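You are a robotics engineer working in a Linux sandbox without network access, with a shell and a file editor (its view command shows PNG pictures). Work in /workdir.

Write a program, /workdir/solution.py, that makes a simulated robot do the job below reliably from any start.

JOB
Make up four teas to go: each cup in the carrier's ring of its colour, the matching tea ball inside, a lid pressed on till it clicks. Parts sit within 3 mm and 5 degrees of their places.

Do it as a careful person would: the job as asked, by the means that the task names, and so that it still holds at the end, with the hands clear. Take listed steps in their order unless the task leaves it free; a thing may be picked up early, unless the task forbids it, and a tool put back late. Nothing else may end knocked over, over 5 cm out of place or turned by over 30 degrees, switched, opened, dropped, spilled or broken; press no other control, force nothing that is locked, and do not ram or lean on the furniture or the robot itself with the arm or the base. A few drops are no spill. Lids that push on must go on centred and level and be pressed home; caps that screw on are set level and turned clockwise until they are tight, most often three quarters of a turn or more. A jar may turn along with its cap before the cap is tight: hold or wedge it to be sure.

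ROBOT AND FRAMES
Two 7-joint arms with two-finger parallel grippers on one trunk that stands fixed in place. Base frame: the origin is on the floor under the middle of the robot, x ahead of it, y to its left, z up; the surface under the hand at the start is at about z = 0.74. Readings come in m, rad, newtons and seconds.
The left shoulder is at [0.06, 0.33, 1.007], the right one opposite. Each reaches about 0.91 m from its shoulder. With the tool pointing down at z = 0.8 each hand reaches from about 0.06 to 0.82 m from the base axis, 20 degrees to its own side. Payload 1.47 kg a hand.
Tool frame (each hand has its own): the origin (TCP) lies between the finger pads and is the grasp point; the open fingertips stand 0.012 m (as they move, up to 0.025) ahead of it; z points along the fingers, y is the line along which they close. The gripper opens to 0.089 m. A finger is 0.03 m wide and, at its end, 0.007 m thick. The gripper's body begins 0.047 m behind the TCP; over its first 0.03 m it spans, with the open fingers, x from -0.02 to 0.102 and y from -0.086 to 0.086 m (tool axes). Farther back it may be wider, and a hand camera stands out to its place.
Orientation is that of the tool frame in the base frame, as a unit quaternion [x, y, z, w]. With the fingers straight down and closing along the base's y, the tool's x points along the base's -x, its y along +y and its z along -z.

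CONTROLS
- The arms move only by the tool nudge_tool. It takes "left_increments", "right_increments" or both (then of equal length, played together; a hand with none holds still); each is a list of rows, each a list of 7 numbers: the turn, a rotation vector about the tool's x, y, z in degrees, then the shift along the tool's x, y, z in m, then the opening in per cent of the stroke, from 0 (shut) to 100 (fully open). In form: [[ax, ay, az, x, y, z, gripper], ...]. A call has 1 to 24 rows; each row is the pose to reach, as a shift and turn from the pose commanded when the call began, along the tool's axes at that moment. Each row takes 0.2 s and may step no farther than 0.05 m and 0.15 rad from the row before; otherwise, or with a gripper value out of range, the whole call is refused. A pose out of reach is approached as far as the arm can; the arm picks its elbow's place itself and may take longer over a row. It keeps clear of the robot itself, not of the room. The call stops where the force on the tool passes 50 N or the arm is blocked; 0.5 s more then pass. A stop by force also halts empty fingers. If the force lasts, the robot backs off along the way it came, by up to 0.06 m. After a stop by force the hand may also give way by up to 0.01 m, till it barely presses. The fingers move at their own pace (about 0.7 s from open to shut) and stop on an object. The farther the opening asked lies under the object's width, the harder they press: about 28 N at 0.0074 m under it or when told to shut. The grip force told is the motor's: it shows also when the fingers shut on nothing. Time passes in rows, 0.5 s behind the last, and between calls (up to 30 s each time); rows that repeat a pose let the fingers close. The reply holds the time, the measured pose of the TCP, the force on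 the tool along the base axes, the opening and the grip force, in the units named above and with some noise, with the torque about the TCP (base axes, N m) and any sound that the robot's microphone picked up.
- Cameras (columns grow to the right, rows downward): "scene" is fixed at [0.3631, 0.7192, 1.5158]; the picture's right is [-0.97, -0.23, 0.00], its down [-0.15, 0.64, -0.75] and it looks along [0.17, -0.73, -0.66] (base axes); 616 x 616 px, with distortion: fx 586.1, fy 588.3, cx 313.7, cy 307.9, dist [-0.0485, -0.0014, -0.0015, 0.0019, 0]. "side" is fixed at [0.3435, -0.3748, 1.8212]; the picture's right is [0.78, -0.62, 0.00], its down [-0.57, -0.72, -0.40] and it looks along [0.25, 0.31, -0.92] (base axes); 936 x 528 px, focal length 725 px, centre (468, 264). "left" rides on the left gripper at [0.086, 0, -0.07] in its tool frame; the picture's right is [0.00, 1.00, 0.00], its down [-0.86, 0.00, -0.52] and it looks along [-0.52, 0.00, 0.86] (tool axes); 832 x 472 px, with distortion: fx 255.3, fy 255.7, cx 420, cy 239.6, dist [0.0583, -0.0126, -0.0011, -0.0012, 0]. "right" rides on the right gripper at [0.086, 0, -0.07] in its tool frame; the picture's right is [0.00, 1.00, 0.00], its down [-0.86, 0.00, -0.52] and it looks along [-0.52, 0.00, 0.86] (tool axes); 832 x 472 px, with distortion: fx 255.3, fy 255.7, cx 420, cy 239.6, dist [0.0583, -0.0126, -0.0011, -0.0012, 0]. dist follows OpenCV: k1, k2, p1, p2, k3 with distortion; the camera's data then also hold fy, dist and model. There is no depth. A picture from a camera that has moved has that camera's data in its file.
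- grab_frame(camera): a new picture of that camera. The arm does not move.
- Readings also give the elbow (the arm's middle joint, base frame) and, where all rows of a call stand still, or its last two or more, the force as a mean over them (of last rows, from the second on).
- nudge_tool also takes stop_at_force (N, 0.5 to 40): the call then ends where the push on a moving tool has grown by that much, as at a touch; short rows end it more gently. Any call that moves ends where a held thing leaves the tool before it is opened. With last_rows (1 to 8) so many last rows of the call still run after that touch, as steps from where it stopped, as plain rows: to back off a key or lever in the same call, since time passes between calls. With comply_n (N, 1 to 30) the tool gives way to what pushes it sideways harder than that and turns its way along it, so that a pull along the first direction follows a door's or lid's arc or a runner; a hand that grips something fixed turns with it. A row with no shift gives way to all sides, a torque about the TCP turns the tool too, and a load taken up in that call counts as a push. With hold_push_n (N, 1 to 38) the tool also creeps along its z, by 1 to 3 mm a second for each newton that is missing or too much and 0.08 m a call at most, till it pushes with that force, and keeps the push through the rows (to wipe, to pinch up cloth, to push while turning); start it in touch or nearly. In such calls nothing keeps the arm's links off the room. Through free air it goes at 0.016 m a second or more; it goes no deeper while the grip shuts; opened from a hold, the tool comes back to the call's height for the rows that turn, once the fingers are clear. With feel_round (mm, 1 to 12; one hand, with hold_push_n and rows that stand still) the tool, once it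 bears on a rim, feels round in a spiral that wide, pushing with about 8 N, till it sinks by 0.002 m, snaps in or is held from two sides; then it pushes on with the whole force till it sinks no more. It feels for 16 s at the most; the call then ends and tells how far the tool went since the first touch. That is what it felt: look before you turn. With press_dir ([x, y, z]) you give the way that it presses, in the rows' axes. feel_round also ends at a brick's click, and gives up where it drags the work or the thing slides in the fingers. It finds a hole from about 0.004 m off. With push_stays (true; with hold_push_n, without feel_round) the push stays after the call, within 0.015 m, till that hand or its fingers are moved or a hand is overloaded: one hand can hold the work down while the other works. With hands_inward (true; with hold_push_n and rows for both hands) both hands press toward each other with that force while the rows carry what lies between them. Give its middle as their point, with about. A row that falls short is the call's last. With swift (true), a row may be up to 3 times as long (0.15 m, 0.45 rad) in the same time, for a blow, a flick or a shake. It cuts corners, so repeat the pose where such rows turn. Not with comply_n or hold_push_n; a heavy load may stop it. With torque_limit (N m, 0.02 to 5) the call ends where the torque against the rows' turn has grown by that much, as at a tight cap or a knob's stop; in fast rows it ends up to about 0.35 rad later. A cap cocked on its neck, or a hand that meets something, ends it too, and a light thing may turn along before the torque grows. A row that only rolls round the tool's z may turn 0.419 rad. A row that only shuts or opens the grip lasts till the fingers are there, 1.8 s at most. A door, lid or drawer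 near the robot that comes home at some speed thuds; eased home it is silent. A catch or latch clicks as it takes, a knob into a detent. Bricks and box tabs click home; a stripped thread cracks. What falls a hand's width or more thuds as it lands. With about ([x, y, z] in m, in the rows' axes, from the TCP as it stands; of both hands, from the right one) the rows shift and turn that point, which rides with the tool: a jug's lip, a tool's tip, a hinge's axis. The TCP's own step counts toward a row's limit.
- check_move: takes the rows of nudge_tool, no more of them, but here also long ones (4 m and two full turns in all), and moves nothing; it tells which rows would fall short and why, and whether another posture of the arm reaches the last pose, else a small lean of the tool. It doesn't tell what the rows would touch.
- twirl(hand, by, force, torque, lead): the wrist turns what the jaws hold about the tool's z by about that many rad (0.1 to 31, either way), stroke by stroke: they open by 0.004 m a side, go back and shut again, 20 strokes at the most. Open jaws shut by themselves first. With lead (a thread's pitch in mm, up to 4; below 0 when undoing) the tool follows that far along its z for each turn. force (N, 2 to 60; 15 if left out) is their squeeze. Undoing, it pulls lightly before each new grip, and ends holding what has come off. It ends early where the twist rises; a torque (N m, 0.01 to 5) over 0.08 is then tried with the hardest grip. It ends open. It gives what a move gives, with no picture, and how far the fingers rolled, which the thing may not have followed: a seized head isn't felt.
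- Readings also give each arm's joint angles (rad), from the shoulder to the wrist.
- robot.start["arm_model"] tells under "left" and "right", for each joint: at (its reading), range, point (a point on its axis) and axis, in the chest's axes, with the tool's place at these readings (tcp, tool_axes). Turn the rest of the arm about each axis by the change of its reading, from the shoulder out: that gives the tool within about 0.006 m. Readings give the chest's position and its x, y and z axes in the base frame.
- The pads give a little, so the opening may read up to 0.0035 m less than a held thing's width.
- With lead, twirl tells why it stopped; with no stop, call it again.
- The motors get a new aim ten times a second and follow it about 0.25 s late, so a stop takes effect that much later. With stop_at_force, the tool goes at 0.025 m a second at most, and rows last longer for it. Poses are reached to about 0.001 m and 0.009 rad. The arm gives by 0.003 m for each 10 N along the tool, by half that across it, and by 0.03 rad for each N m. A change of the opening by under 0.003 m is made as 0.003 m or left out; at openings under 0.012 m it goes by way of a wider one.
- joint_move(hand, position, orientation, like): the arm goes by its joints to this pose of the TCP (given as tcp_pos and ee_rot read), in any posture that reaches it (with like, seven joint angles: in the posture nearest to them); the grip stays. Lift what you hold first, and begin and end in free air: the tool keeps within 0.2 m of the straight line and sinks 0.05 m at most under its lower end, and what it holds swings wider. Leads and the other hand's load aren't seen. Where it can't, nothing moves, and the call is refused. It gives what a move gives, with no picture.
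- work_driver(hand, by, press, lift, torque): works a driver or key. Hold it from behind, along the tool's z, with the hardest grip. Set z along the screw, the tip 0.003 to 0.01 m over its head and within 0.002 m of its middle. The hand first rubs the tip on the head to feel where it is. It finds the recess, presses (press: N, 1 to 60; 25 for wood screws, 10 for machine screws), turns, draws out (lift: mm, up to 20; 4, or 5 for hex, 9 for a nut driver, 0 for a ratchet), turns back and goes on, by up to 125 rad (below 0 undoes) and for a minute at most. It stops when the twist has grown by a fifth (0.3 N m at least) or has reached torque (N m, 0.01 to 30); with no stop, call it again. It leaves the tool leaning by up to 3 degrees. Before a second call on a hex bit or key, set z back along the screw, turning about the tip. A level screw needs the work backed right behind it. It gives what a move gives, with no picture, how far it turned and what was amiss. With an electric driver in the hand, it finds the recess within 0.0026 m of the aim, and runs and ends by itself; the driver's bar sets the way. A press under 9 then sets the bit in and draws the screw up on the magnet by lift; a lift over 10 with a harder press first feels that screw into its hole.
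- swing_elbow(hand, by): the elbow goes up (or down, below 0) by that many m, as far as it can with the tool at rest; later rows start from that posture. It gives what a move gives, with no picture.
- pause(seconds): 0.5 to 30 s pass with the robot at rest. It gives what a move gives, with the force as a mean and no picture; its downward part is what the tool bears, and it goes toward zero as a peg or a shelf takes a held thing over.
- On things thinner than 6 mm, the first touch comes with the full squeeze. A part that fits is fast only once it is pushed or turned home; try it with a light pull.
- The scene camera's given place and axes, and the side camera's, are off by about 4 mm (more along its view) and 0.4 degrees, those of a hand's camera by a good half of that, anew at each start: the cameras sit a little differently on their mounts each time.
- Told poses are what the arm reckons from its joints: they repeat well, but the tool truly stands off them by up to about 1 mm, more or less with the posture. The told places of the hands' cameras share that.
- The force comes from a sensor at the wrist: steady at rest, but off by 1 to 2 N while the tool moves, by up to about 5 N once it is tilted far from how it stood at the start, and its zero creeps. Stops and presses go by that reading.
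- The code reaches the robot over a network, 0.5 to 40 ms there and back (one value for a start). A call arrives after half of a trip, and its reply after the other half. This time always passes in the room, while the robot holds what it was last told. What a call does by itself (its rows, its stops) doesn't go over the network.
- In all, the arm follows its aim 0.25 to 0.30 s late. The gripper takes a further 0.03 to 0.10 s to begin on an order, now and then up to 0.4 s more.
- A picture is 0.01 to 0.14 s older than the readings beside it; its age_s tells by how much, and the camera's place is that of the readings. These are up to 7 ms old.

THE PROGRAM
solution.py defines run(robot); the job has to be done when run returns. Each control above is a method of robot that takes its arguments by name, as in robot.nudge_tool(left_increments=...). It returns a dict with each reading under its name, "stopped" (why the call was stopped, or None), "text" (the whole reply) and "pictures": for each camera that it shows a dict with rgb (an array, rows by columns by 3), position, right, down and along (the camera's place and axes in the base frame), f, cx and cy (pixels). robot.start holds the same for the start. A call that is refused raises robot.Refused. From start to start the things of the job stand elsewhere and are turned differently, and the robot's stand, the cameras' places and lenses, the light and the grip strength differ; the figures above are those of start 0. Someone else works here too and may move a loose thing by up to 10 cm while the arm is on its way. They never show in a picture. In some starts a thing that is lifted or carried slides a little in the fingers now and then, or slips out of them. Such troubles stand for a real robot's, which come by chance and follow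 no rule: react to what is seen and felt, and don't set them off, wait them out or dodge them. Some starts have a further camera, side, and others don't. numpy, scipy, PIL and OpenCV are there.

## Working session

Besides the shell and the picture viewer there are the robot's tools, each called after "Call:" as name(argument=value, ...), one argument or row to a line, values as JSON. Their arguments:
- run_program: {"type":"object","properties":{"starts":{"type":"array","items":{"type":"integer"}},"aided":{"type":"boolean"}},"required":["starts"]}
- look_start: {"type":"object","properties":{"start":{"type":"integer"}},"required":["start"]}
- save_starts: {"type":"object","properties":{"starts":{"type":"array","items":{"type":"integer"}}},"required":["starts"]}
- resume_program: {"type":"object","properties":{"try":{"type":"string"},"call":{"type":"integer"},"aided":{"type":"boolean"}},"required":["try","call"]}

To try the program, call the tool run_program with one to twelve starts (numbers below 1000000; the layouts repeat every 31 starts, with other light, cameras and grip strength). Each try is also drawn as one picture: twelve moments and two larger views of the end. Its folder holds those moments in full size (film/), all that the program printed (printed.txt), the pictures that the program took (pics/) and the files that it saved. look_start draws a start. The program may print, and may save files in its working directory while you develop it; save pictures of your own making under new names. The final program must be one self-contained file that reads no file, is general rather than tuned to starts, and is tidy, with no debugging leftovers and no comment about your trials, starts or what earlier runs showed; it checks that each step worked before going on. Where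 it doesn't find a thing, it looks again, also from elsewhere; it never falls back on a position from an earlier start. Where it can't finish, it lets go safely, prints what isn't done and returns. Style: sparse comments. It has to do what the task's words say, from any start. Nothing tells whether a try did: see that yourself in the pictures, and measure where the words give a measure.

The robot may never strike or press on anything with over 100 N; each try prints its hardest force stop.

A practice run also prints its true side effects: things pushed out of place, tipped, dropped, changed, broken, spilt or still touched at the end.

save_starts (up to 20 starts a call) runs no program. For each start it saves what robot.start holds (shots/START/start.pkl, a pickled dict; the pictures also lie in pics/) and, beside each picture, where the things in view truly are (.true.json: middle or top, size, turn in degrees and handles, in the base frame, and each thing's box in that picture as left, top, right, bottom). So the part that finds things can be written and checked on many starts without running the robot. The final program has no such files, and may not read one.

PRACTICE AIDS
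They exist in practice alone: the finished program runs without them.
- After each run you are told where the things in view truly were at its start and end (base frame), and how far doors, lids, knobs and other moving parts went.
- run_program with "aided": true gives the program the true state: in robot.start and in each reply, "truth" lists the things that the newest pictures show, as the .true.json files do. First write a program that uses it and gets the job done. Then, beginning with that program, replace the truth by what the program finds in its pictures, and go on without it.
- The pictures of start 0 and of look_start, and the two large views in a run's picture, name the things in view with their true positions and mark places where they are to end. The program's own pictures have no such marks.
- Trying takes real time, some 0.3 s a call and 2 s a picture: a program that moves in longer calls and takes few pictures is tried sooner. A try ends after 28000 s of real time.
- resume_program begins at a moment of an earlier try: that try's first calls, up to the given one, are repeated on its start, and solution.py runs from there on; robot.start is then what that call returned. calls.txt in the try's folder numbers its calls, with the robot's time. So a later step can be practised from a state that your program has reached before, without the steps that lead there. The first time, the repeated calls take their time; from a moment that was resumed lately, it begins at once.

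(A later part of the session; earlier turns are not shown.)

```bash
cd /workdir && wc -l src/*.py && cat src/10_geometry.py src/20_arm.py
```

```text
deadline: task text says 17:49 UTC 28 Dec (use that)
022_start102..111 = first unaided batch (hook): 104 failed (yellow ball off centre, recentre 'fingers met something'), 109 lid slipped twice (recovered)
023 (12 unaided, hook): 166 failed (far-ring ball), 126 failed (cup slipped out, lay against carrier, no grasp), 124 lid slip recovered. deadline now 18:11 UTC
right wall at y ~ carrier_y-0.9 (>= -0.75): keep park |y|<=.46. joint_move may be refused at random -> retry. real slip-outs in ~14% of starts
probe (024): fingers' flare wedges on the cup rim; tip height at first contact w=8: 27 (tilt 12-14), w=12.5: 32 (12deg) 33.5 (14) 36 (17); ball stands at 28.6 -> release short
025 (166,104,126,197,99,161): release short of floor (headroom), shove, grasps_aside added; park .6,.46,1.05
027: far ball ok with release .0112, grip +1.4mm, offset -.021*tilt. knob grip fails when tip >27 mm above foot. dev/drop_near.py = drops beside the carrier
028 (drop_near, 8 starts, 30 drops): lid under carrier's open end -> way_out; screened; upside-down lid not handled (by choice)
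  270 src/10_geometry.py
  161 src/20_arm.py
  214 src/30_view.py
  340 src/35_world.py
  299 src/40_plan.py
  423 src/50_job.py
 1707 total
"""Make up four teas to go: cups into the carrier, tea balls into the cups, lids pressed on."""
import itertools
from collections import Counter, namedtuple
from contextlib import contextmanager, suppress
from functools import lru_cache

import cv2
import numpy as np
from scipy.spatial.transform import Rotation

deg = np.radians
UP = np.array([0.0, 0.0, 1.0])
TABLE = 0.74
AIMED_FOR, TOLERATED = 0.0017, 0.0025

WOOD, WHITE, RED, GREEN, BLUE, YELLOW, DARK = range(7)
COLOURS = {RED: "red", GREEN: "green", BLUE: "blue", YELLOW: "yellow"}

# Each part is a stack of convex bodies of revolution: (white?, [(radius, height), ...]).
SHAPES = {
    "cup": [(False, [(0.0225, 0.003), (0.0298, 0.067)]),
            (True, [(0.0305, 0.0682), (0.0312, 0.0702), (0.0305, 0.0724)])],
    "ball": [(False, [(0.008, 0.0), (0.011, 0.003), (0.013, 0.010), (0.0115, 0.0175), (0.005, 0.0235)]),
             (False, [(0.003, 0.024), (0.0045, 0.029)])],
    "lid": [(True, [(0.0344, 0.0), (0.0327, 0.009)]),
            (True, [(0.0245, 0.009), (0.0232, 0.0218)])],
}
CUP_BASE = (True, [(0.0221, 0.0), (0.0226, 0.004)])
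KINDS = ("cup", "ball", "lid")
HEIGHT = {"cup": 0.072, "ball": 0.029, "lid": 0.022}
RADIUS = {"cup": 0.031, "ball": 0.013, "lid": 0.0345}
SOFT_WIDTH = {"cup": 0.0624, "lid": 0.0499}
SEAT_HEIGHT = {"cup": 0.0, "ball": 0.005, "lid": 0.066}

CARRIER_HALF, CARRIER_TOP, CARRIER_FLOOR = 0.094, TABLE + 0.0366, TABLE + 0.004
RING_PITCH, RING_INNER, RING_OUTER = 0.096, 0.0295, 0.0384
CARD_HALF, CARD_DEPTH, CARD_HEIGHT, CARD_LEAN = 0.21, 0.193, 0.265, deg(27)

STROKE = 0.0887
CAMERA = (0.086, 0.0, -0.07)
WRIST_BACK, WRIST_ASIDE = 0.247, 0.076
UPPER_ARM, FOREARM, FOREARM_KINK = 0.2977, 0.3512, deg(12.75)
MAX_STRETCH, EASY_STRETCH = 0.6435, 0.62
PARKED = np.array([0.6, 0.46, 1.05])


class Trouble(Exception):
    """A step did not go as planned."""


def rotation(vector):
    return cv2.Rodrigues(np.asarray(vector, float))[0]


def turn_of(matrix):
    return Rotation.from_matrix(matrix).as_rotvec()


def unit(vector):
    return vector / np.linalg.norm(vector)


def heading(angle):
    return np.array([np.cos(angle), np.sin(angle), 0.0])


def apart(a, b):
    return float(np.hypot(a[0] - b[0], a[1] - b[1]))


def circle(centre, axis, radius, count):
    u = unit(np.cross(axis, [1.0, 0, 0] if abs(axis[0]) < 0.8 else [0, 1.0, 0]))
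    angle = np.arange(count)[:, None] * (2 * np.pi / count)
    return centre + radius * (np.cos(angle) * u + np.sin(angle) * np.cross(axis, u))


class Pose:
    """Tool pose. A positive tilt leans the fingers to the camera's side; with no roll they close along a level line."""

    def __init__(self, p, yaw, tilt=0.0, roll=0.0):
        self.p, self.angles = np.array(p, float), np.array([yaw, tilt, roll], float)
        self.yaw, self.tilt, self.roll = self.angles
        (cy, ct, cr), (sy, st, sr) = np.cos(self.angles), np.sin(self.angles)
        self.R = (np.array([[-cy, -sy, 0], [-sy, cy, 0], [0, 0, -1]])
                  @ np.array([[1, 0, 0], [0, cr, -sr], [0, sr, cr]]) @ np.array([[ct, 0, st], [0, 1, 0], [-st, 0, ct]]))

    def moved(self, shift):
        return Pose(self.p + shift, *self.angles)

    def at_height(self, z):
        return self.moved((z - self.p[2]) * UP)

    def to_world(self, points):
        return self.p + np.asarray(points) @ self.R.T

    def steps_to(self, other, stride, turn):
        shift, swing = other.p - self.p, other.angles - self.angles
        count = max(1, int(np.ceil(max(np.linalg.norm(shift) / stride, np.linalg.norm(swing) / turn))))
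        return [Pose(self.p + s * shift, *(self.angles + s * swing)) for s in np.arange(1, count + 1) / count]


Body = namedtuple("Body", "owner label points")


class Thing:
    """A cup, ball or lid: the middle of its foot, its axis, and the ring that it has gone to."""

    def __init__(self, kind, colour, foot, axis=UP, seat=None):
        self.kind, self.colour, self.seat = kind, colour, seat
        self.foot, self.axis = np.array(foot, float), np.array(axis, float)
        self.doubt, self.misses, self.last_seen, self.moves = 1.0, 0, 0, 0
        self.upset, self.screened, self.tolerance, self.failures = False, False, AIMED_FOR, Counter()

    def __str__(self):
        return "lid" if self.kind == "lid" else f"{COLOURS[self.colour]} {self.kind}"

    def placed(self, foot, axis=None):
        return Thing(self.kind, self.colour, foot, self.axis if axis is None else axis, self.seat)

    def shift(self, motion):
        self.foot, self.axis = motion.apply(self.foot), motion.R @ self.axis

    def at(self, height):
        return self.foot + height * self.axis

    @property
    def middle(self):
        return self.at(HEIGHT[self.kind] / 2)

    @property
    def upright(self):
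        return self.axis[2] > np.cos(deg(10))

    def bodies(self, count=48):
        spokes = circle(np.zeros(3), self.axis, 1.0, count)
        shape = SHAPES[self.kind] + [CUP_BASE] * int(self.kind == "cup" and self.axis[2] < 0.5)
        return [Body(self, WHITE if white else self.colour, np.vstack([self.at(h) + r * spokes for r, h in profile]))
                for white, profile in shape]

    def outline(self):
        return np.vstack([body.points for body in self.bodies(12)])

    def distance(self, points):
        along = (points - self.foot) @ self.axis
        radial = np.sqrt(np.maximum(((points - self.foot) ** 2).sum(-1) - along ** 2, 0))
        height = HEIGHT[self.kind]
        taper = {"cup": (0.023, 0.031), "ball": (0.013, 0.013), "lid": (0.037, 0.026)}[self.kind]
        return corner_distance(radial - np.interp(along, (0, height), taper),
                               np.abs(along - height / 2) - height / 2)


class Motion:
    """A small rigid motion: a shift, and a turn about a pivot."""

    def __init__(self, pivot, twist):
        self.pivot, self.twist, self.R = pivot, twist, rotation(twist[3:])

    def apply(self, points):
        return self.pivot + self.twist[:3] + (points - self.pivot) @ self.R.T


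def corner_distance(*gaps):
    gaps = np.array(gaps)
    return np.linalg.norm(np.maximum(gaps, 0), axis=0) + np.minimum(gaps.max(0), 0)


class Fixture:
    """Something that stands flat on the table, with a frame of its own."""

    def __init__(self, x, y, yaw):
        self.origin, self.yaw, self.R = np.array([x, y, 0.0]), yaw, rotation(UP * yaw)

    def to_world(self, points):
        return self.origin + np.asarray(points) @ self.R.T

    def to_own(self, points):
        return (points - self.origin) @ self.R

    def shift(self, motion):
        Fixture.__init__(self, *motion.apply(self.origin)[:2], self.yaw + motion.twist[5])


class Carrier(Fixture):
    def __init__(self, x, y, yaw, corners):
        super().__init__(x, y, yaw)
        self.corners = corners

    def ring(self, colour, z=CARRIER_TOP):
        return self.to_world([*(np.array(self.corners[colour]) * RING_PITCH / 2), z])

    def rings(self):
        return [Body(self, colour, circle(self.ring(colour), UP, RING_OUTER, 48)) for colour in COLOURS]

    def bodies(self):
        side = np.linspace(-CARRIER_HALF, CARRIER_HALF, 5)
        box = self.to_world(list(itertools.product(side, side, (TABLE, CARRIER_TOP - 0.0005))))
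        return [Body(self, WOOD, box)] + self.rings()

    def distance(self, points):
        x, y, z = self.to_own(points).T
        return corner_distance(np.abs(x) - CARRIER_HALF, np.abs(y) - CARRIER_HALF, z - CARRIER_TOP)

    def way_out(self, thing):
        """The shift that frees a part which reaches in under the carrier's top."""
        own, gap = self.to_own(thing.middle), self.distance(thing.outline()).min()
        if own[2] > CARRIER_TOP - 0.015 or np.abs(own[:2]).max() < CARRIER_HALF or gap > 0.003:
            return np.zeros(3)
        side = np.abs(own[:2]).argmax()
        return (0.008 - gap) * np.sign(own[side]) * self.R[:, side]


class Card(Fixture):
    """The instruction card; its frame lies in the middle of its front edge, x pointing into it."""

    def sheet(self, across, height):
        across, height = np.broadcast_arrays(across, height)
        return self.to_world(np.stack([height * np.tan(CARD_LEAN), across, TABLE + height], -1))

    def bodies(self):
        across, height = np.meshgrid(np.linspace(-CARD_HALF, CARD_HALF, 29), np.linspace(0, CARD_HEIGHT, 19))
        base = self.to_world([(x, y, TABLE) for x in np.linspace(0, CARD_DEPTH, 9) for y in across[0, ::4]])
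        return [Body(self, WHITE, self.sheet(across.ravel(), height.ravel())), Body(self, WHITE, base)]

    def distance(self, points):
        x, y, z = self.to_own(points).T
        front = (z - TABLE) * np.sin(CARD_LEAN) - x * np.cos(CARD_LEAN)
        return corner_distance(np.maximum(front, np.maximum(x - CARD_DEPTH, z - TABLE - CARD_HEIGHT)),
                               np.abs(y) - CARD_HALF)


def fingertip(width):
    """How far the fingertips stand ahead of the TCP: they swing on 55 mm links."""
    return float(np.sqrt(0.055 ** 2 - (0.0355 - (STROKE - width) / 2) ** 2) - 0.030)


def hand_slabs(width):
    """The hand as slabs between two rectangles (x from, x to, y from, y to, z) in the tool frame."""
    tip, pad = fingertip(width), width / 2
    elbow = (np.interp(width, (0.008, 0.027, STROKE), (0.055, 0.063, 0.086)),
             np.interp(width, (0.008, 0.027, STROKE), (-0.043, -0.047, -0.07)))
    finger = [((-0.0155, 0.0155, pad, pad + 0.007, tip), (-0.0155, 0.0155, pad, pad + 0.007, tip - 0.01)),
              ((-0.0155, 0.0155, pad, pad + 0.013, tip - 0.01), (-0.0155, 0.0155, pad, pad + 0.013, tip - 0.042)),
              ((-0.015, 0.015, pad + 0.002, pad + 0.014, tip - 0.042), (-0.015, 0.015, pad * 0.6, *elbow))]
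    mirrored = [tuple((x0, x1, -y1, -y0, z) for x0, x1, y0, y1, z in slab) for slab in finger]
    return finger + mirrored + [
        ((-0.021, 0.035, -0.052, 0.052, -0.048), (-0.038, 0.038, -0.052, 0.052, -0.15)),
        ((-0.057, -0.03, -0.019, 0.019, -0.077), (-0.057, -0.03, -0.019, 0.019, -0.13)),
        ((0.07, 0.11, -0.02, 0.02, -0.06), (0.08, 0.112, -0.02, 0.02, -0.1)),
        ((0.08, 0.1, -0.01, 0.01, -0.1), (0.035, 0.055, -0.01, 0.01, -0.16)),
        ((-0.046, 0.046, -0.046, 0.046, -0.15), (-0.05, 0.05, -0.05, 0.05, -0.3))]


@lru_cache(maxsize=128)
def slab_points(width):
    """Points all over each slab of the hand."""
    slabs = []
    for near, far in np.array(hand_slabs(width)):
        gap = 0.011 if near[4] > -0.04 else 0.02 if near[4] > -0.14 else 0.035
        points = []
        for s in np.linspace(0, 1, int(np.linalg.norm(far - near) / gap) + 2):
            x0, x1, y0, y1, z = near + s * (far - near)
            xs, ys = np.linspace(x0, x1, int((x1 - x0) / gap) + 2), np.linspace(y0, y1, int((y1 - y0) / gap) + 2)
            points += [(x, y, z) for x in xs for y in ys if s == 0 or x in (x0, x1) or y in (y0, y1)]
        slabs.append(np.array(points))
    return slabs


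@lru_cache(maxsize=128)
def hand_points(width):
    return np.vstack(slab_points(width))

class Arm:
    """One arm: its readings, its reach and its moves."""

    def __init__(self, robot, side):
        self.robot, self.side = robot, side
        self.sign = 1 if side == "left" else -1
        start = robot.start
        self.shoulder = (np.array(start["chest position"])
                         + np.array(start["arm_model"][side]["point"][1]) @ np.array(start["chest axes"]))
        self.opening = min(STROKE, start[f"{side}_gripper_width"])
        self.mount = np.zeros(6)
        self.held = None
        self.heard = []
        self.read(start)

    def read(self, reply):
        side = self.side
        self.R = Rotation.from_quat(reply[f"{side}_ee_rot"]).as_matrix()
        self.p = np.array(reply[f"{side}_tcp_pos"])
        self.width, self.squeeze = reply[f"{side}_gripper_width"], reply[f"{side}_gripper_force"]
        self.force = np.array(reply[f"{side}_contact_force"])
        self.elbow = np.array(reply[f"{side}_elbow"])
        self.joints = np.array(reply[f"{side}_joint angles"])
        self.stopped = reply["stopped"]
        if reply.get("heard"):
            self.heard.append(str(reply["heard"]))
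        # The yaw is counted through as the wrist has wound it, not modulo a full turn.
        wound = self.outward(self.p) + self.sign * (self.joints[6] + self.joints[4] * np.cos(self.joints[5]))
        yaw = np.arctan2(-self.R[0, 1], self.R[1, 1])
        yaw += 2 * np.pi * np.round((wound - yaw) / (2 * np.pi))
        self.pose = Pose(self.p, yaw, np.arctan2(self.R[2, 0], -self.R[2, 2]), -np.arcsin(self.R[2, 1]))

    def command(self, control, **arguments):
        try:
            self.read(getattr(self.robot, control)(**arguments))
        except self.robot.Refused as refusal:
            raise Trouble(f"{control} was refused: {refusal}") from refusal

    def nudge(self, rows, **options):
        percent = min(100.0, 100 * self.opening / STROKE)
        self.command("nudge_tool", **{f"{self.side}_increments": [[*row, percent] for row in rows]}, **options)

    def outward(self, point):
        """The yaw that puts the camera on the far side of the hand: the middle of the wrist's range."""
        return np.pi + np.arctan2(point[1] - self.shoulder[1], point[0] - self.shoulder[0])

    def wrist(self, pose):
        axis = pose.R[:, 2]
        centre = pose.p - WRIST_BACK * axis
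        back = self.shoulder - centre
        return centre + WRIST_ASIDE * unit(back - (back @ axis) * axis)

    def stretch(self, pose):
        return float(np.linalg.norm(self.wrist(pose) - self.shoulder))

    def strain(self, pose):
        """How near the wrist is to flipping over: it must not bend sideways while it is straight or bent back."""
        line = self.wrist(pose) - self.shoulder
        length, out = np.linalg.norm(line), unit(line * [1, 1, 0])
        spread = np.arccos(min(1.0, (FOREARM ** 2 + length ** 2 - UPPER_ARM ** 2) / (2 * FOREARM * length)))
        pitch = np.arcsin(line[2] / length) - spread - FOREARM_KINK
        bend = pose.R[:, 2] @ (np.sin(pitch) * out - np.cos(pitch) * UP)
        sideways = abs(pose.R[:, 2] @ np.cross(UP, out))
        return max(0.0, sideways - 0.12 - 1.2 * max(0.0, bend)) + 0.5 * max(0.0, -bend - 0.4)

    def within_reach(self, pose):
        """The pose, drawn toward the shoulder as far as need be."""
        for _ in range(4):
            excess = self.stretch(pose) - MAX_STRETCH
            if excess <= 0:
                break
            pose = pose.moved((excess + 0.0002) * heading(self.outward(pose.p)))
        return pose

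    def follow(self, poses, **options):
        """Runs through closely spaced poses; returns why it stopped early, or None."""
        poses = list(poses)
        while poses:
            batch, poses = poses[:24], poses[24:]
            self.nudge([np.r_[np.degrees(turn_of(self.R.T @ pose.R)), (pose.p - self.p) @ self.R].tolist()
                        for pose in batch], **options)
            if self.stopped:
                return self.stopped
            if poses and (np.linalg.norm(batch[-1].p - self.p) > 0.008
                          or np.linalg.norm(turn_of(self.R.T @ batch[-1].R)) > 0.02):
                poses = self.pose.steps_to(batch[-1], 0.03, 0.1) + poses
                if np.linalg.norm(batch[-1].p - self.p) > 0.03:
                    return "the arm fell short"
        return None

    def move(self, *waypoints, stride=0.04, rest=0, **options):
        poses, last = [], self.pose
        for waypoint in waypoints:
            poses += last.steps_to(waypoint, stride, 0.125)
            last = waypoint
        return self.follow([self.within_reach(pose) for pose in poses[:-1]] + poses[-1:] * (1 + rest), **options)

    def off(self, pose):
        return max(np.linalg.norm(pose.p - self.p), 0.15 * np.linalg.norm(turn_of(self.R.T @ pose.R)))

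    def settle(self, pose, within=0.0012):
        for _ in range(2):
            if self.off(pose) < within:
                return
            self.move(pose, stride=0.02, rest=1)
        if self.off(pose) > 0.004:
            raise Trouble(f"the {self.side} arm does not get to its pose")

    def stand(self, rows, **options):
        self.nudge([[0.0] * 6] * rows, **options)

    def grip(self, opening):
        self.opening = opening
        self.stand(3)

    def raise_elbow(self):
        """Brings the elbow back up once it has drifted to a side."""
        line = unit(self.wrist(self.pose) - self.shoulder)
        out = self.elbow - self.shoulder
        if abs(unit(out - (out @ line) * line) @ unit(np.cross(UP, line))) > np.sin(deg(38)):
            with suppress(Trouble):
                self.command("swing_elbow", hand=self.side, by=0.2)

    def twisted(self, limit):
        return np.abs(self.joints[[0, 2, 4]]).max() > limit or self.joints[5] < deg(-55)

    def reposture(self, pose):
        """Goes by the joints to a pose in free air, with the elbow up and the wrist unwound."""
        joints = [float(self.sign * (np.pi - self.outward(pose.p))), 0.35, 0.0, 1.65, 0.0, 1.15, 0.0]
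        self.command("joint_move", hand=self.side, position=pose.p.tolist(), like=joints,
                     orientation=Rotation.from_matrix(pose.R).as_quat().tolist())

    @property
    def gripping(self):
        return self.width > self.opening + 0.0012 and self.squeeze > 2

    def hand_bodies(self):
        return [Body(self, DARK, self.p + points @ self.R.T) for points in slab_points(round(self.width, 3))]

    def link_bodies(self):
        joints = [self.shoulder, self.elbow, self.wrist(self.pose)]
        return [Body(self, DARK, np.vstack([circle(a + s * (b - a), unit(b - a), 0.07, 8) for s in np.linspace(-0.2, 1.2, 8)]))
                for a, b in zip(joints, joints[1:])]

    def carried(self):
        return held_at(self.held, self.pose)


# A held thing in the tool's frame; `lean` is the tilt and roll at which the tool sets it down.
Hold = namedtuple("Hold", "thing grasp foot axis lean")


def hold_of(thing, pose, grasp):
    x, y, z = axis = thing.axis @ pose.R
    lean = (np.arctan2(x, -z), -np.arcsin(y)) if grasp.style in ("rim", "boss") else (grasp.tilt, 0.0)
    return Hold(thing, grasp, (thing.foot - pose.p) @ pose.R, axis, lean)


def held_at(hold, pose):
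    return hold.thing.placed(pose.to_world(hold.foot), pose.R @ hold.axis)
```

```bash
cd /workdir && cat src/50_job.py
```

```text
ATTEMPTS = 8
VANTAGE_POINTS = [(0.42, 0.2), (0.72, 0.35), (0.72, 0.1), (0.5, 0.5), (0.33, 0.0), (0.8, 0.5), (0.33, 0.4), (0.58, 0.25)]


class Job:
    def __init__(self, robot):
        self.robot, self.world = robot, World()
        self.arms = [Arm(robot, "left"), Arm(robot, "right")]
        self.planner = Planner(self.world, self.arms)
        self.done, self.attempts = set(), Counter()

    def other(self, arm):
        return self.arms[1 - self.arms.index(arm)]

    def picture(self, arm):
        return View(self.robot.grab_frame(camera=arm.side)["pictures"][arm.side], arm, self.other(arm))

    def look(self, arm, survey=False):
        view = self.picture(arm)
        if survey:
            self.world.map_table(view)
            self.world.find_card()
        self.world.observe(view)
        return view

    def travel(self, arm, goal):
        for _ in range(2):
            stopped = arm.move(*self.planner.route(arm, goal), stride=0.03 if arm.held else 0.045, rest=1)
            self.check_hold(arm)
            if not stopped:
                return arm.settle(goal, 0.003)
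            if "left the tool" not in stopped:
                break
        raise Trouble(f"the {arm.side} arm was stopped: {stopped}")

    def check_hold(self, arm):
        if arm.held and not arm.gripping:
            raise Trouble(f"the {arm.held.thing} slipped out")

    def park(self, arm):
        place = PARKED * [1, arm.sign, 1]
        pose = Pose(place, arm.outward(place))
        if arm.off(pose) > 0.01:
            self.travel(arm, pose)
        for _ in range(3):
            if arm.twisted(deg(55)):
                with suppress(Trouble):
                    return arm.reposture(pose)

    def call_up(self, arm):
        """Makes room for one arm to work."""
        self.park(self.other(arm))
        if arm.twisted(deg(95)):
            self.park(arm)

    def hover(self, arm, point, height):
        """Brings the camera straight above a point, or as near as it gets."""
        eye = np.array([point[0], point[1], TABLE + height])
        arm.opening = arm.opening if arm.held else STROKE
        pose = self.planner.best_yaw(arm, eye, CAMERA, deg(18), 0.0, arm.opening, (), after=arm.pose)[1]
        while not pose or self.planner.clearance(arm, pose, arm.opening, hold=arm.held) < 0.002:
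            pose = arm.within_reach(pose_for(eye, CAMERA, arm.outward(eye), deg(30)))
            eye = eye + 0.02 * heading(arm.outward(eye)) + 0.005 * UP
        self.travel(arm, pose)

    def overlook(self, arm, point, height=0.25):
        self.hover(arm, point, height)
        return self.look(arm)

    def tour(self, near=None, arms=None):
        """Takes a hand to one vantage point after another: the nearest first, or else the least seen."""
        arms = arms or self.arms
        stops = [(arm, (x, arm.sign * y)) for arm in arms for x, y in VANTAGE_POINTS]
        if near is not None:
            stops.append((min(arms, key=lambda arm: apart(arm.shoulder, near)), tuple(near)))
        while stops:
            arm, point = min(stops, key=lambda stop: -self.world.unexplored(stop[1]) if near is None else apart(stop[1], near))
            stops.remove((arm, point))
            try:
                self.call_up(arm)
                self.hover(arm, point, 0.31)
            except Trouble:
                continue
            yield arm

    def search(self, found, near=None, arms=None):
        """Looks from one place after another until `found` says so."""
        for arm in () if found() else self.tour(near, arms):
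            self.look(arm, survey=True)
            if found():
                break
        return found()

    def survey(self):
        """Maps the table and finds how each hand's camera sits."""
        for arm in self.arms:
            self.park(arm)
        for arm in self.arms:
            self.look(arm, survey=True)
        for arm in [arm for arm in self.arms if not arm.mount.any()]:
            self.call_up(arm)
            place = np.array([0.56, arm.sign * 0.3, 1.0])
            self.travel(arm, Pose(place, arm.outward(place), deg(42)))
            self.look(arm, survey=True)
            if not self.search(lambda: self.world.carrier, (0.6, 0.0), [arm]):
                raise Trouble("the carrier was not found")
            self.calibrate(arm)
        self.search(lambda: all(self.world.count(kind) >= len(COLOURS) for kind in KINDS))

    def calibrate(self, arm):
        for _ in range(3):
            views, before = [], self.world.carrier.origin
            for turn, back in ((65, 0.125), (0, 0.17), (-65, 0.125)):
                middle = self.world.carrier.to_world(CARRIER_TOP * UP)
                yaw = arm.outward(middle) + arm.sign * deg(turn)
                self.travel(arm, arm.within_reach(pose_for(middle, (0.03, 0, back), yaw)))
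                views.append(self.look(arm, survey=True))
            if apart(before, self.world.carrier.origin) < 0.015 and self.world.calibrate(arm, views):
                return
        raise Trouble(f"the {arm.side} camera's views of the carrier do not agree")

    def examine(self, thing):
        """Finds a part that may have fallen, and how it lies."""
        world = self.world
        if thing in world.things:
            world.things.remove(thing)
        for arm in self.tour(thing.foot):
            guesses = world.postures(self.picture(arm), thing)
            if guesses:
                middle, views = guesses[0].middle, []
                for aside in (0.11, -0.11, 0.0):
                    outward = arm.outward(middle)
                    self.hover(arm, middle + aside * heading(outward + np.pi / 2) + 0.5 * abs(aside) * heading(outward),
                               middle[2] - TABLE + 0.16 + 2 * RADIUS[thing.kind])
                    views.insert(0, self.picture(arm))
                if world.reinstate(thing, guesses[:3] + world.postures(views[0], thing)[:9], views):
                    return
        raise Trouble(f"the {thing} was not found")

    def approach(self, plan, thing):
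        """Brings the open fingers round a part; returns False if it is no longer where the plan had it."""
        arm, planned, watched = plan.arm, thing.foot, thing.upright and not thing.seat
        self.call_up(arm)
        arm.opening = plan.grasp.jaws.opening
        self.travel(arm, plan.pick.moved(0.04 * UP))
        if watched and not self.still_at(arm, thing, planned, 0.008):
            return False
        pick, aimed = plan.pick.moved(thing.foot - planned), thing.foot
        arm.settle(pick.moved(0.04 * UP), 0.002)
        if arm.move(pick, stride=0.01, stop_at_force=4) and arm.off(pick) > 0.0012:
            raise Trouble(f"the fingers met something on their way to the {thing}")
        if watched and not self.still_at(arm, thing, aimed, 0.003):
            self.withdraw(arm)
            return False
        return True

    def still_at(self, arm, thing, place, within):
        if (thing in self.look(arm).found or thing.screened) and apart(thing.foot, place) < within:
            return True
        self.robot.pause(seconds=1.0)
        return False

    def take(self, plan, thing):
        arm = plan.arm
        arm.grip(plan.grasp.jaws.shut)
        if not arm.gripping:
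            arm.grip(plan.grasp.jaws.opening)
            raise Trouble(f"the fingers shut beside the {thing}")
        hold, thing.screened = hold_of(thing, arm.pose, plan.grasp), False
        arm.held = hold._replace(foot=hold.foot * [1, 0, 1])

    def aim(self, arm, foot):
        """The pose that has the held part ready to be set down, with its foot at this place."""
        return pose_for(foot, arm.held.foot, arm.pose.yaw, *arm.held.lean)

    def bring_over(self, arm, seat, spot):
        """Carries the held part to above its place, which is measured anew from there."""
        world, thing = self.world, arm.held.thing
        lift = lift_of(thing, seat) * UP
        for _ in range(4):
            foot = world.place_of(thing, seat, spot)
            pose = self.planner.setting(arm, arm.held, foot, seat, arm.pose)[1]
            if not pose:
                raise Trouble(f"no way to set the {thing} down")
            self.travel(arm, arm.within_reach(pose.moved(lift)))
            view = self.look(arm)
            if not seat:
                return
            if world.carrier not in view.found:
                self.overlook(arm, world.carrier.origin, 0.31)
            elif apart(foot, world.place_of(thing, seat)) < 0.008:
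                return
        raise Trouble("the carrier cannot be made out")

    def deliver(self, arm, seat, spot):
        thing = arm.held.thing
        for _ in range(3):
            self.bring_over(arm, seat, spot)
            place = self.set_down(arm, seat, spot)
            if place is not None:
                thing.foot, thing.axis, thing.seat, thing.doubt = place, UP, seat, 1.0
                thing.upset, thing.moves = arm.held.grasp.style == "across", thing.moves + 1
                return self.let_go(arm)
            above = self.world.place_of(thing, seat, spot) + lift_of(thing, seat) * UP
            arm.move(arm.within_reach(arm.pose.at_height(self.aim(arm, above).p[2])), stride=0.01)
            self.check_hold(arm)
        raise Trouble(f"the {thing} does not go down into its place")

    def set_down(self, arm, seat, spot):
        """Lowers the held part till it stands; returns where, or None if it did not get there."""
        thing = arm.held.thing
        place = self.world.place_of(thing, seat, spot)
        arm.settle(arm.within_reach(self.aim(arm, place + (lift_of(thing, seat) - 0.005) * UP)))
        short = headroom(arm.pose.tilt) if seat and thing.kind == "ball" else 0.0
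        if seat:
            if self.lower(arm, place + (short + 0.011) * UP):
                return None
            if thing.kind == "lid":
                self.look(arm)
                place = self.world.place_of(thing, seat)
            arm.settle(self.aim(arm, place + (short + 0.009) * UP), 0.0005)
        self.lower(arm, place + (short or -0.003) * UP)
        if seat and thing.kind == "lid":
            return place if self.press(arm, place) else None
        return place if arm.carried().foot[2] < place[2] + short + (0.006 if seat else 0.012) else None

    def lower(self, arm, foot):
        """Brings the held part down to this place; tells whether it touched something."""
        touched = arm.move(self.aim(arm, foot), stride=0.01, rest=1, stop_at_force=2.5)
        self.check_hold(arm)
        return bool(touched)

    def press(self, arm, place):
        """Presses the lid till it clicks; leaning inward makes up for the arm's giving way outward."""
        way = (unit(0.28 * heading(arm.outward(arm.p)) - UP) @ arm.R).tolist()
        arm.heard.clear()
        for force in (12, 18, 22, 26, 30):
            arm.stand(4, hold_push_n=force, press_dir=way)
            if "snap" in arm.heard or arm.carried().foot[2] > place[2] + 0.0045:
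                break
        arm.stand(3, hold_push_n=2, press_dir=way)
        return "snap" in arm.heard

    def let_go(self, arm):
        arm.grip(arm.held.grasp.jaws.release)
        arm.held = None
        self.withdraw(arm)

    def withdraw(self, arm):
        pose = arm.within_reach(arm.pose.at_height(max(arm.p[2] + 0.04, TABLE + 0.13)))
        if arm.move(pose, stride=0.02, rest=1):
            arm.move(pose, stride=0.02, rest=1)
        arm.raise_elbow()

    def carry(self, plan, thing, seat):
        """Brings a part to its seat, or to the plan's spot on the table."""
        arm, goal, planned = plan.arm, seat if plan.spot is None else None, thing.foot
        try:
            if not self.approach(plan, thing):
                # If it shows from above and has not moved, something screens it from the hand's camera.
                thing.screened = thing in self.overlook(arm, thing.foot).found and apart(thing.foot, planned) < 0.004
                thing.upset = self.attempts[thing.kind, seat] > 2 and not thing.screened
                return
            self.take(plan, thing)
            free = arm.pose.moved(self.world.carrier.way_out(thing) + 0.002 * UP)
            arm.move(free, free.moved(0.018 * UP), stride=0.01)
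            self.check_hold(arm)
            self.deliver(arm, goal, plan.spot)
        except Trouble:
            thing.failures[arm, plan.grasp] += 1
            thing.upset = not thing.seat
            raise
        if goal:
            self.inspect(arm, seat)

    def shove(self, thing):
        plan = self.planner.shoving(thing)
        if not plan:
            raise Trouble("there is no way to take it")
        start = thing.foot
        if self.approach(plan, thing):
            plan.arm.move(plan.arm.pose.moved(plan.spot - start), stride=0.004, stop_at_force=4)
            thing.foot = thing.foot + plan.spot - start
            self.withdraw(plan.arm)
        thing.upset = True

    def fetch(self, kind, seat):
        world = self.world
        if not self.search(lambda: world.loose(kind, seat)):
            self.attempts[kind, seat] += ATTEMPTS // 2
            self.examine(Thing(kind, WHITE if kind == "lid" else seat, world.carrier.origin))
        things = sorted(world.loose(kind, seat), key=lambda thing: -thing.last_seen if kind != "lid" else
                        apart(thing.foot, world.carrier.ring(seat)) + thing.misses + sum(thing.failures.values()))
        for thing in (self.planner.shut_in() if kind == "cup" else []) + things:
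            goal = seat if thing.kind == "lid" else thing.colour
            plan = self.planner.plan(thing, goal) if thing.kind == kind else self.planner.staged(thing, goal)
            if plan:
                return self.carry(plan, thing, goal)
        if things:
            self.shove(things[self.attempts[kind, seat] % len(things)])

    def recentre(self, kind, seat):
        """Slides a seated part into the middle."""
        thing = self.world.seated("lid", seat) or self.world.seated(kind, seat)
        _, arm, grasp, *_ = self.planner.nudging(thing, self.target(thing), self.arms)
        if thing.kind == "ball" and headroom(grasp.tilt):
            thing.tolerance = TOLERATED
        self.call_up(arm)
        if thing in self.inspect(arm, seat).found and thing not in self.done:
            plan = self.planner.nudging(thing, self.target(thing), [arm])
            thing.tolerance = TOLERATED
            self.attempts[kind, seat] += 1
            self.approach(plan, thing)
            self.take(plan, thing)
            for _ in range(3):
                error = (self.target(thing) - arm.carried().foot) * [1, 1, 0]
                if np.linalg.norm(error) > 0.0004:
                    arm.move(arm.pose.moved(error), rest=1, stop_at_force=4)
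            shift = (arm.carried().foot - thing.foot) * [1, 1, 0]
            for rider in self.world.riders(thing):
                rider.foot = rider.foot + shift
            self.let_go(arm)
            self.inspect(arm, seat)

    def target(self, thing):
        return self.world.place_of(thing, thing.seat) if thing.kind == "ball" else self.world.carrier.ring(thing.seat)

    def inspect(self, arm, seat):
        """Checks from straight above that the parts in one ring are there and centred."""
        world = self.world
        view = self.overlook(arm, world.carrier.ring(seat))
        if apart(view.origin, world.carrier.ring(seat)) > 0.02:
            view = self.overlook(arm, world.carrier.ring(seat))
        cup, ball, lid = (world.seated(kind, seat) for kind in KINDS)
        for thing in (lid,) if lid else (cup, ball):
            if thing in view.found and apart(thing.foot, self.target(thing)) < thing.tolerance:
                self.done.add(thing)
            else:
                self.done.discard(thing)
        if ball and ball in self.done and apart(ball.foot, world.carrier.ring(seat)) > TOLERATED:
            self.done.discard(lid or cup)
        return view

    def is_done(self, kind, seat):
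        return self.world.seated(kind, seat) in self.done

    def free_hand(self, arm):
        """Leaves a hand empty and clear of the table after a step that failed."""
        if not arm.held:
            if arm.p[2] < TABLE + 0.12:
                self.withdraw(arm)
            return
        thing = arm.held.thing
        if arm.gripping and not thing.seat:
            arm.move(arm.pose.at_height(max(arm.p[2], TABLE + 0.15)), stride=0.02)
            for spot in sorted(self.world.free_spots(thing), key=lambda spot: apart(spot, arm.p) + apart(spot, arm.shoulder)):
                if self.planner.setting(arm, arm.held, spot, None, arm.pose)[1]:
                    return self.deliver(arm, None, spot)
            arm.move(arm.pose.at_height(TABLE), stride=0.01, stop_at_force=2.5)
        if not thing.seat:
            thing.foot, thing.upset = arm.carried().foot, True
        self.let_go(arm)
        self.robot.pause(seconds=1.5)

    def next_step(self):
        for index, kind in enumerate(KINDS):
            seats = [seat for seat in COLOURS if not self.is_done(kind, seat) and self.attempts[kind, seat] < ATTEMPTS
                     and all(self.world.seated(earlier, seat) for earlier in KINDS[:index])]
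            if seats:
                return kind, min(seats, key=lambda seat: (self.attempts[kind, seat] // 4,
                                                          -round(self.world.carrier.ring(seat)[0], 1)))
        return None

    def work(self):
        while step := self.next_step():
            self.attempts[step] += 1
            try:
                for arm in self.arms:
                    self.free_hand(arm)
                for thing in [thing for thing in self.world.things if thing.upset]:
                    self.examine(thing)
                (self.recentre if self.world.seated(*step) else self.fetch)(*step)
            except Trouble as trouble:
                print(f"{COLOURS[step[1]]} {step[0]}: {trouble}")
                self.stand_down()

    def run(self):
        for _ in range(3):
            try:
                self.survey()
                break
            except Trouble as trouble:
                print(f"survey: {trouble}")
        if not self.world.carrier:
            return
        self.work()
        # Each finished tea is checked once more, now that its neighbours have been handled.
        for seat in COLOURS:
            if self.is_done("lid", seat):
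                self.done.discard(self.world.seated("lid", seat))
                self.attempts["lid", seat] = ATTEMPTS // 2
        self.work()

    def stand_down(self):
        for step, arm in itertools.product((self.free_hand, self.park), self.arms):
            try:
                step(arm)
            except Trouble as trouble:
                print(f"{arm.side} arm: {trouble}")


def run(robot):
    job = Job(robot)
    try:
        job.run()
    except Exception as error:
        print(f"gave up: {error!r}")
    job.stand_down()
    for kind, seat in itertools.product(KINDS, COLOURS):
        if not job.is_done(kind, seat):
            print(f"not done: the {kind} of the {COLOURS[seat]} tea")
```

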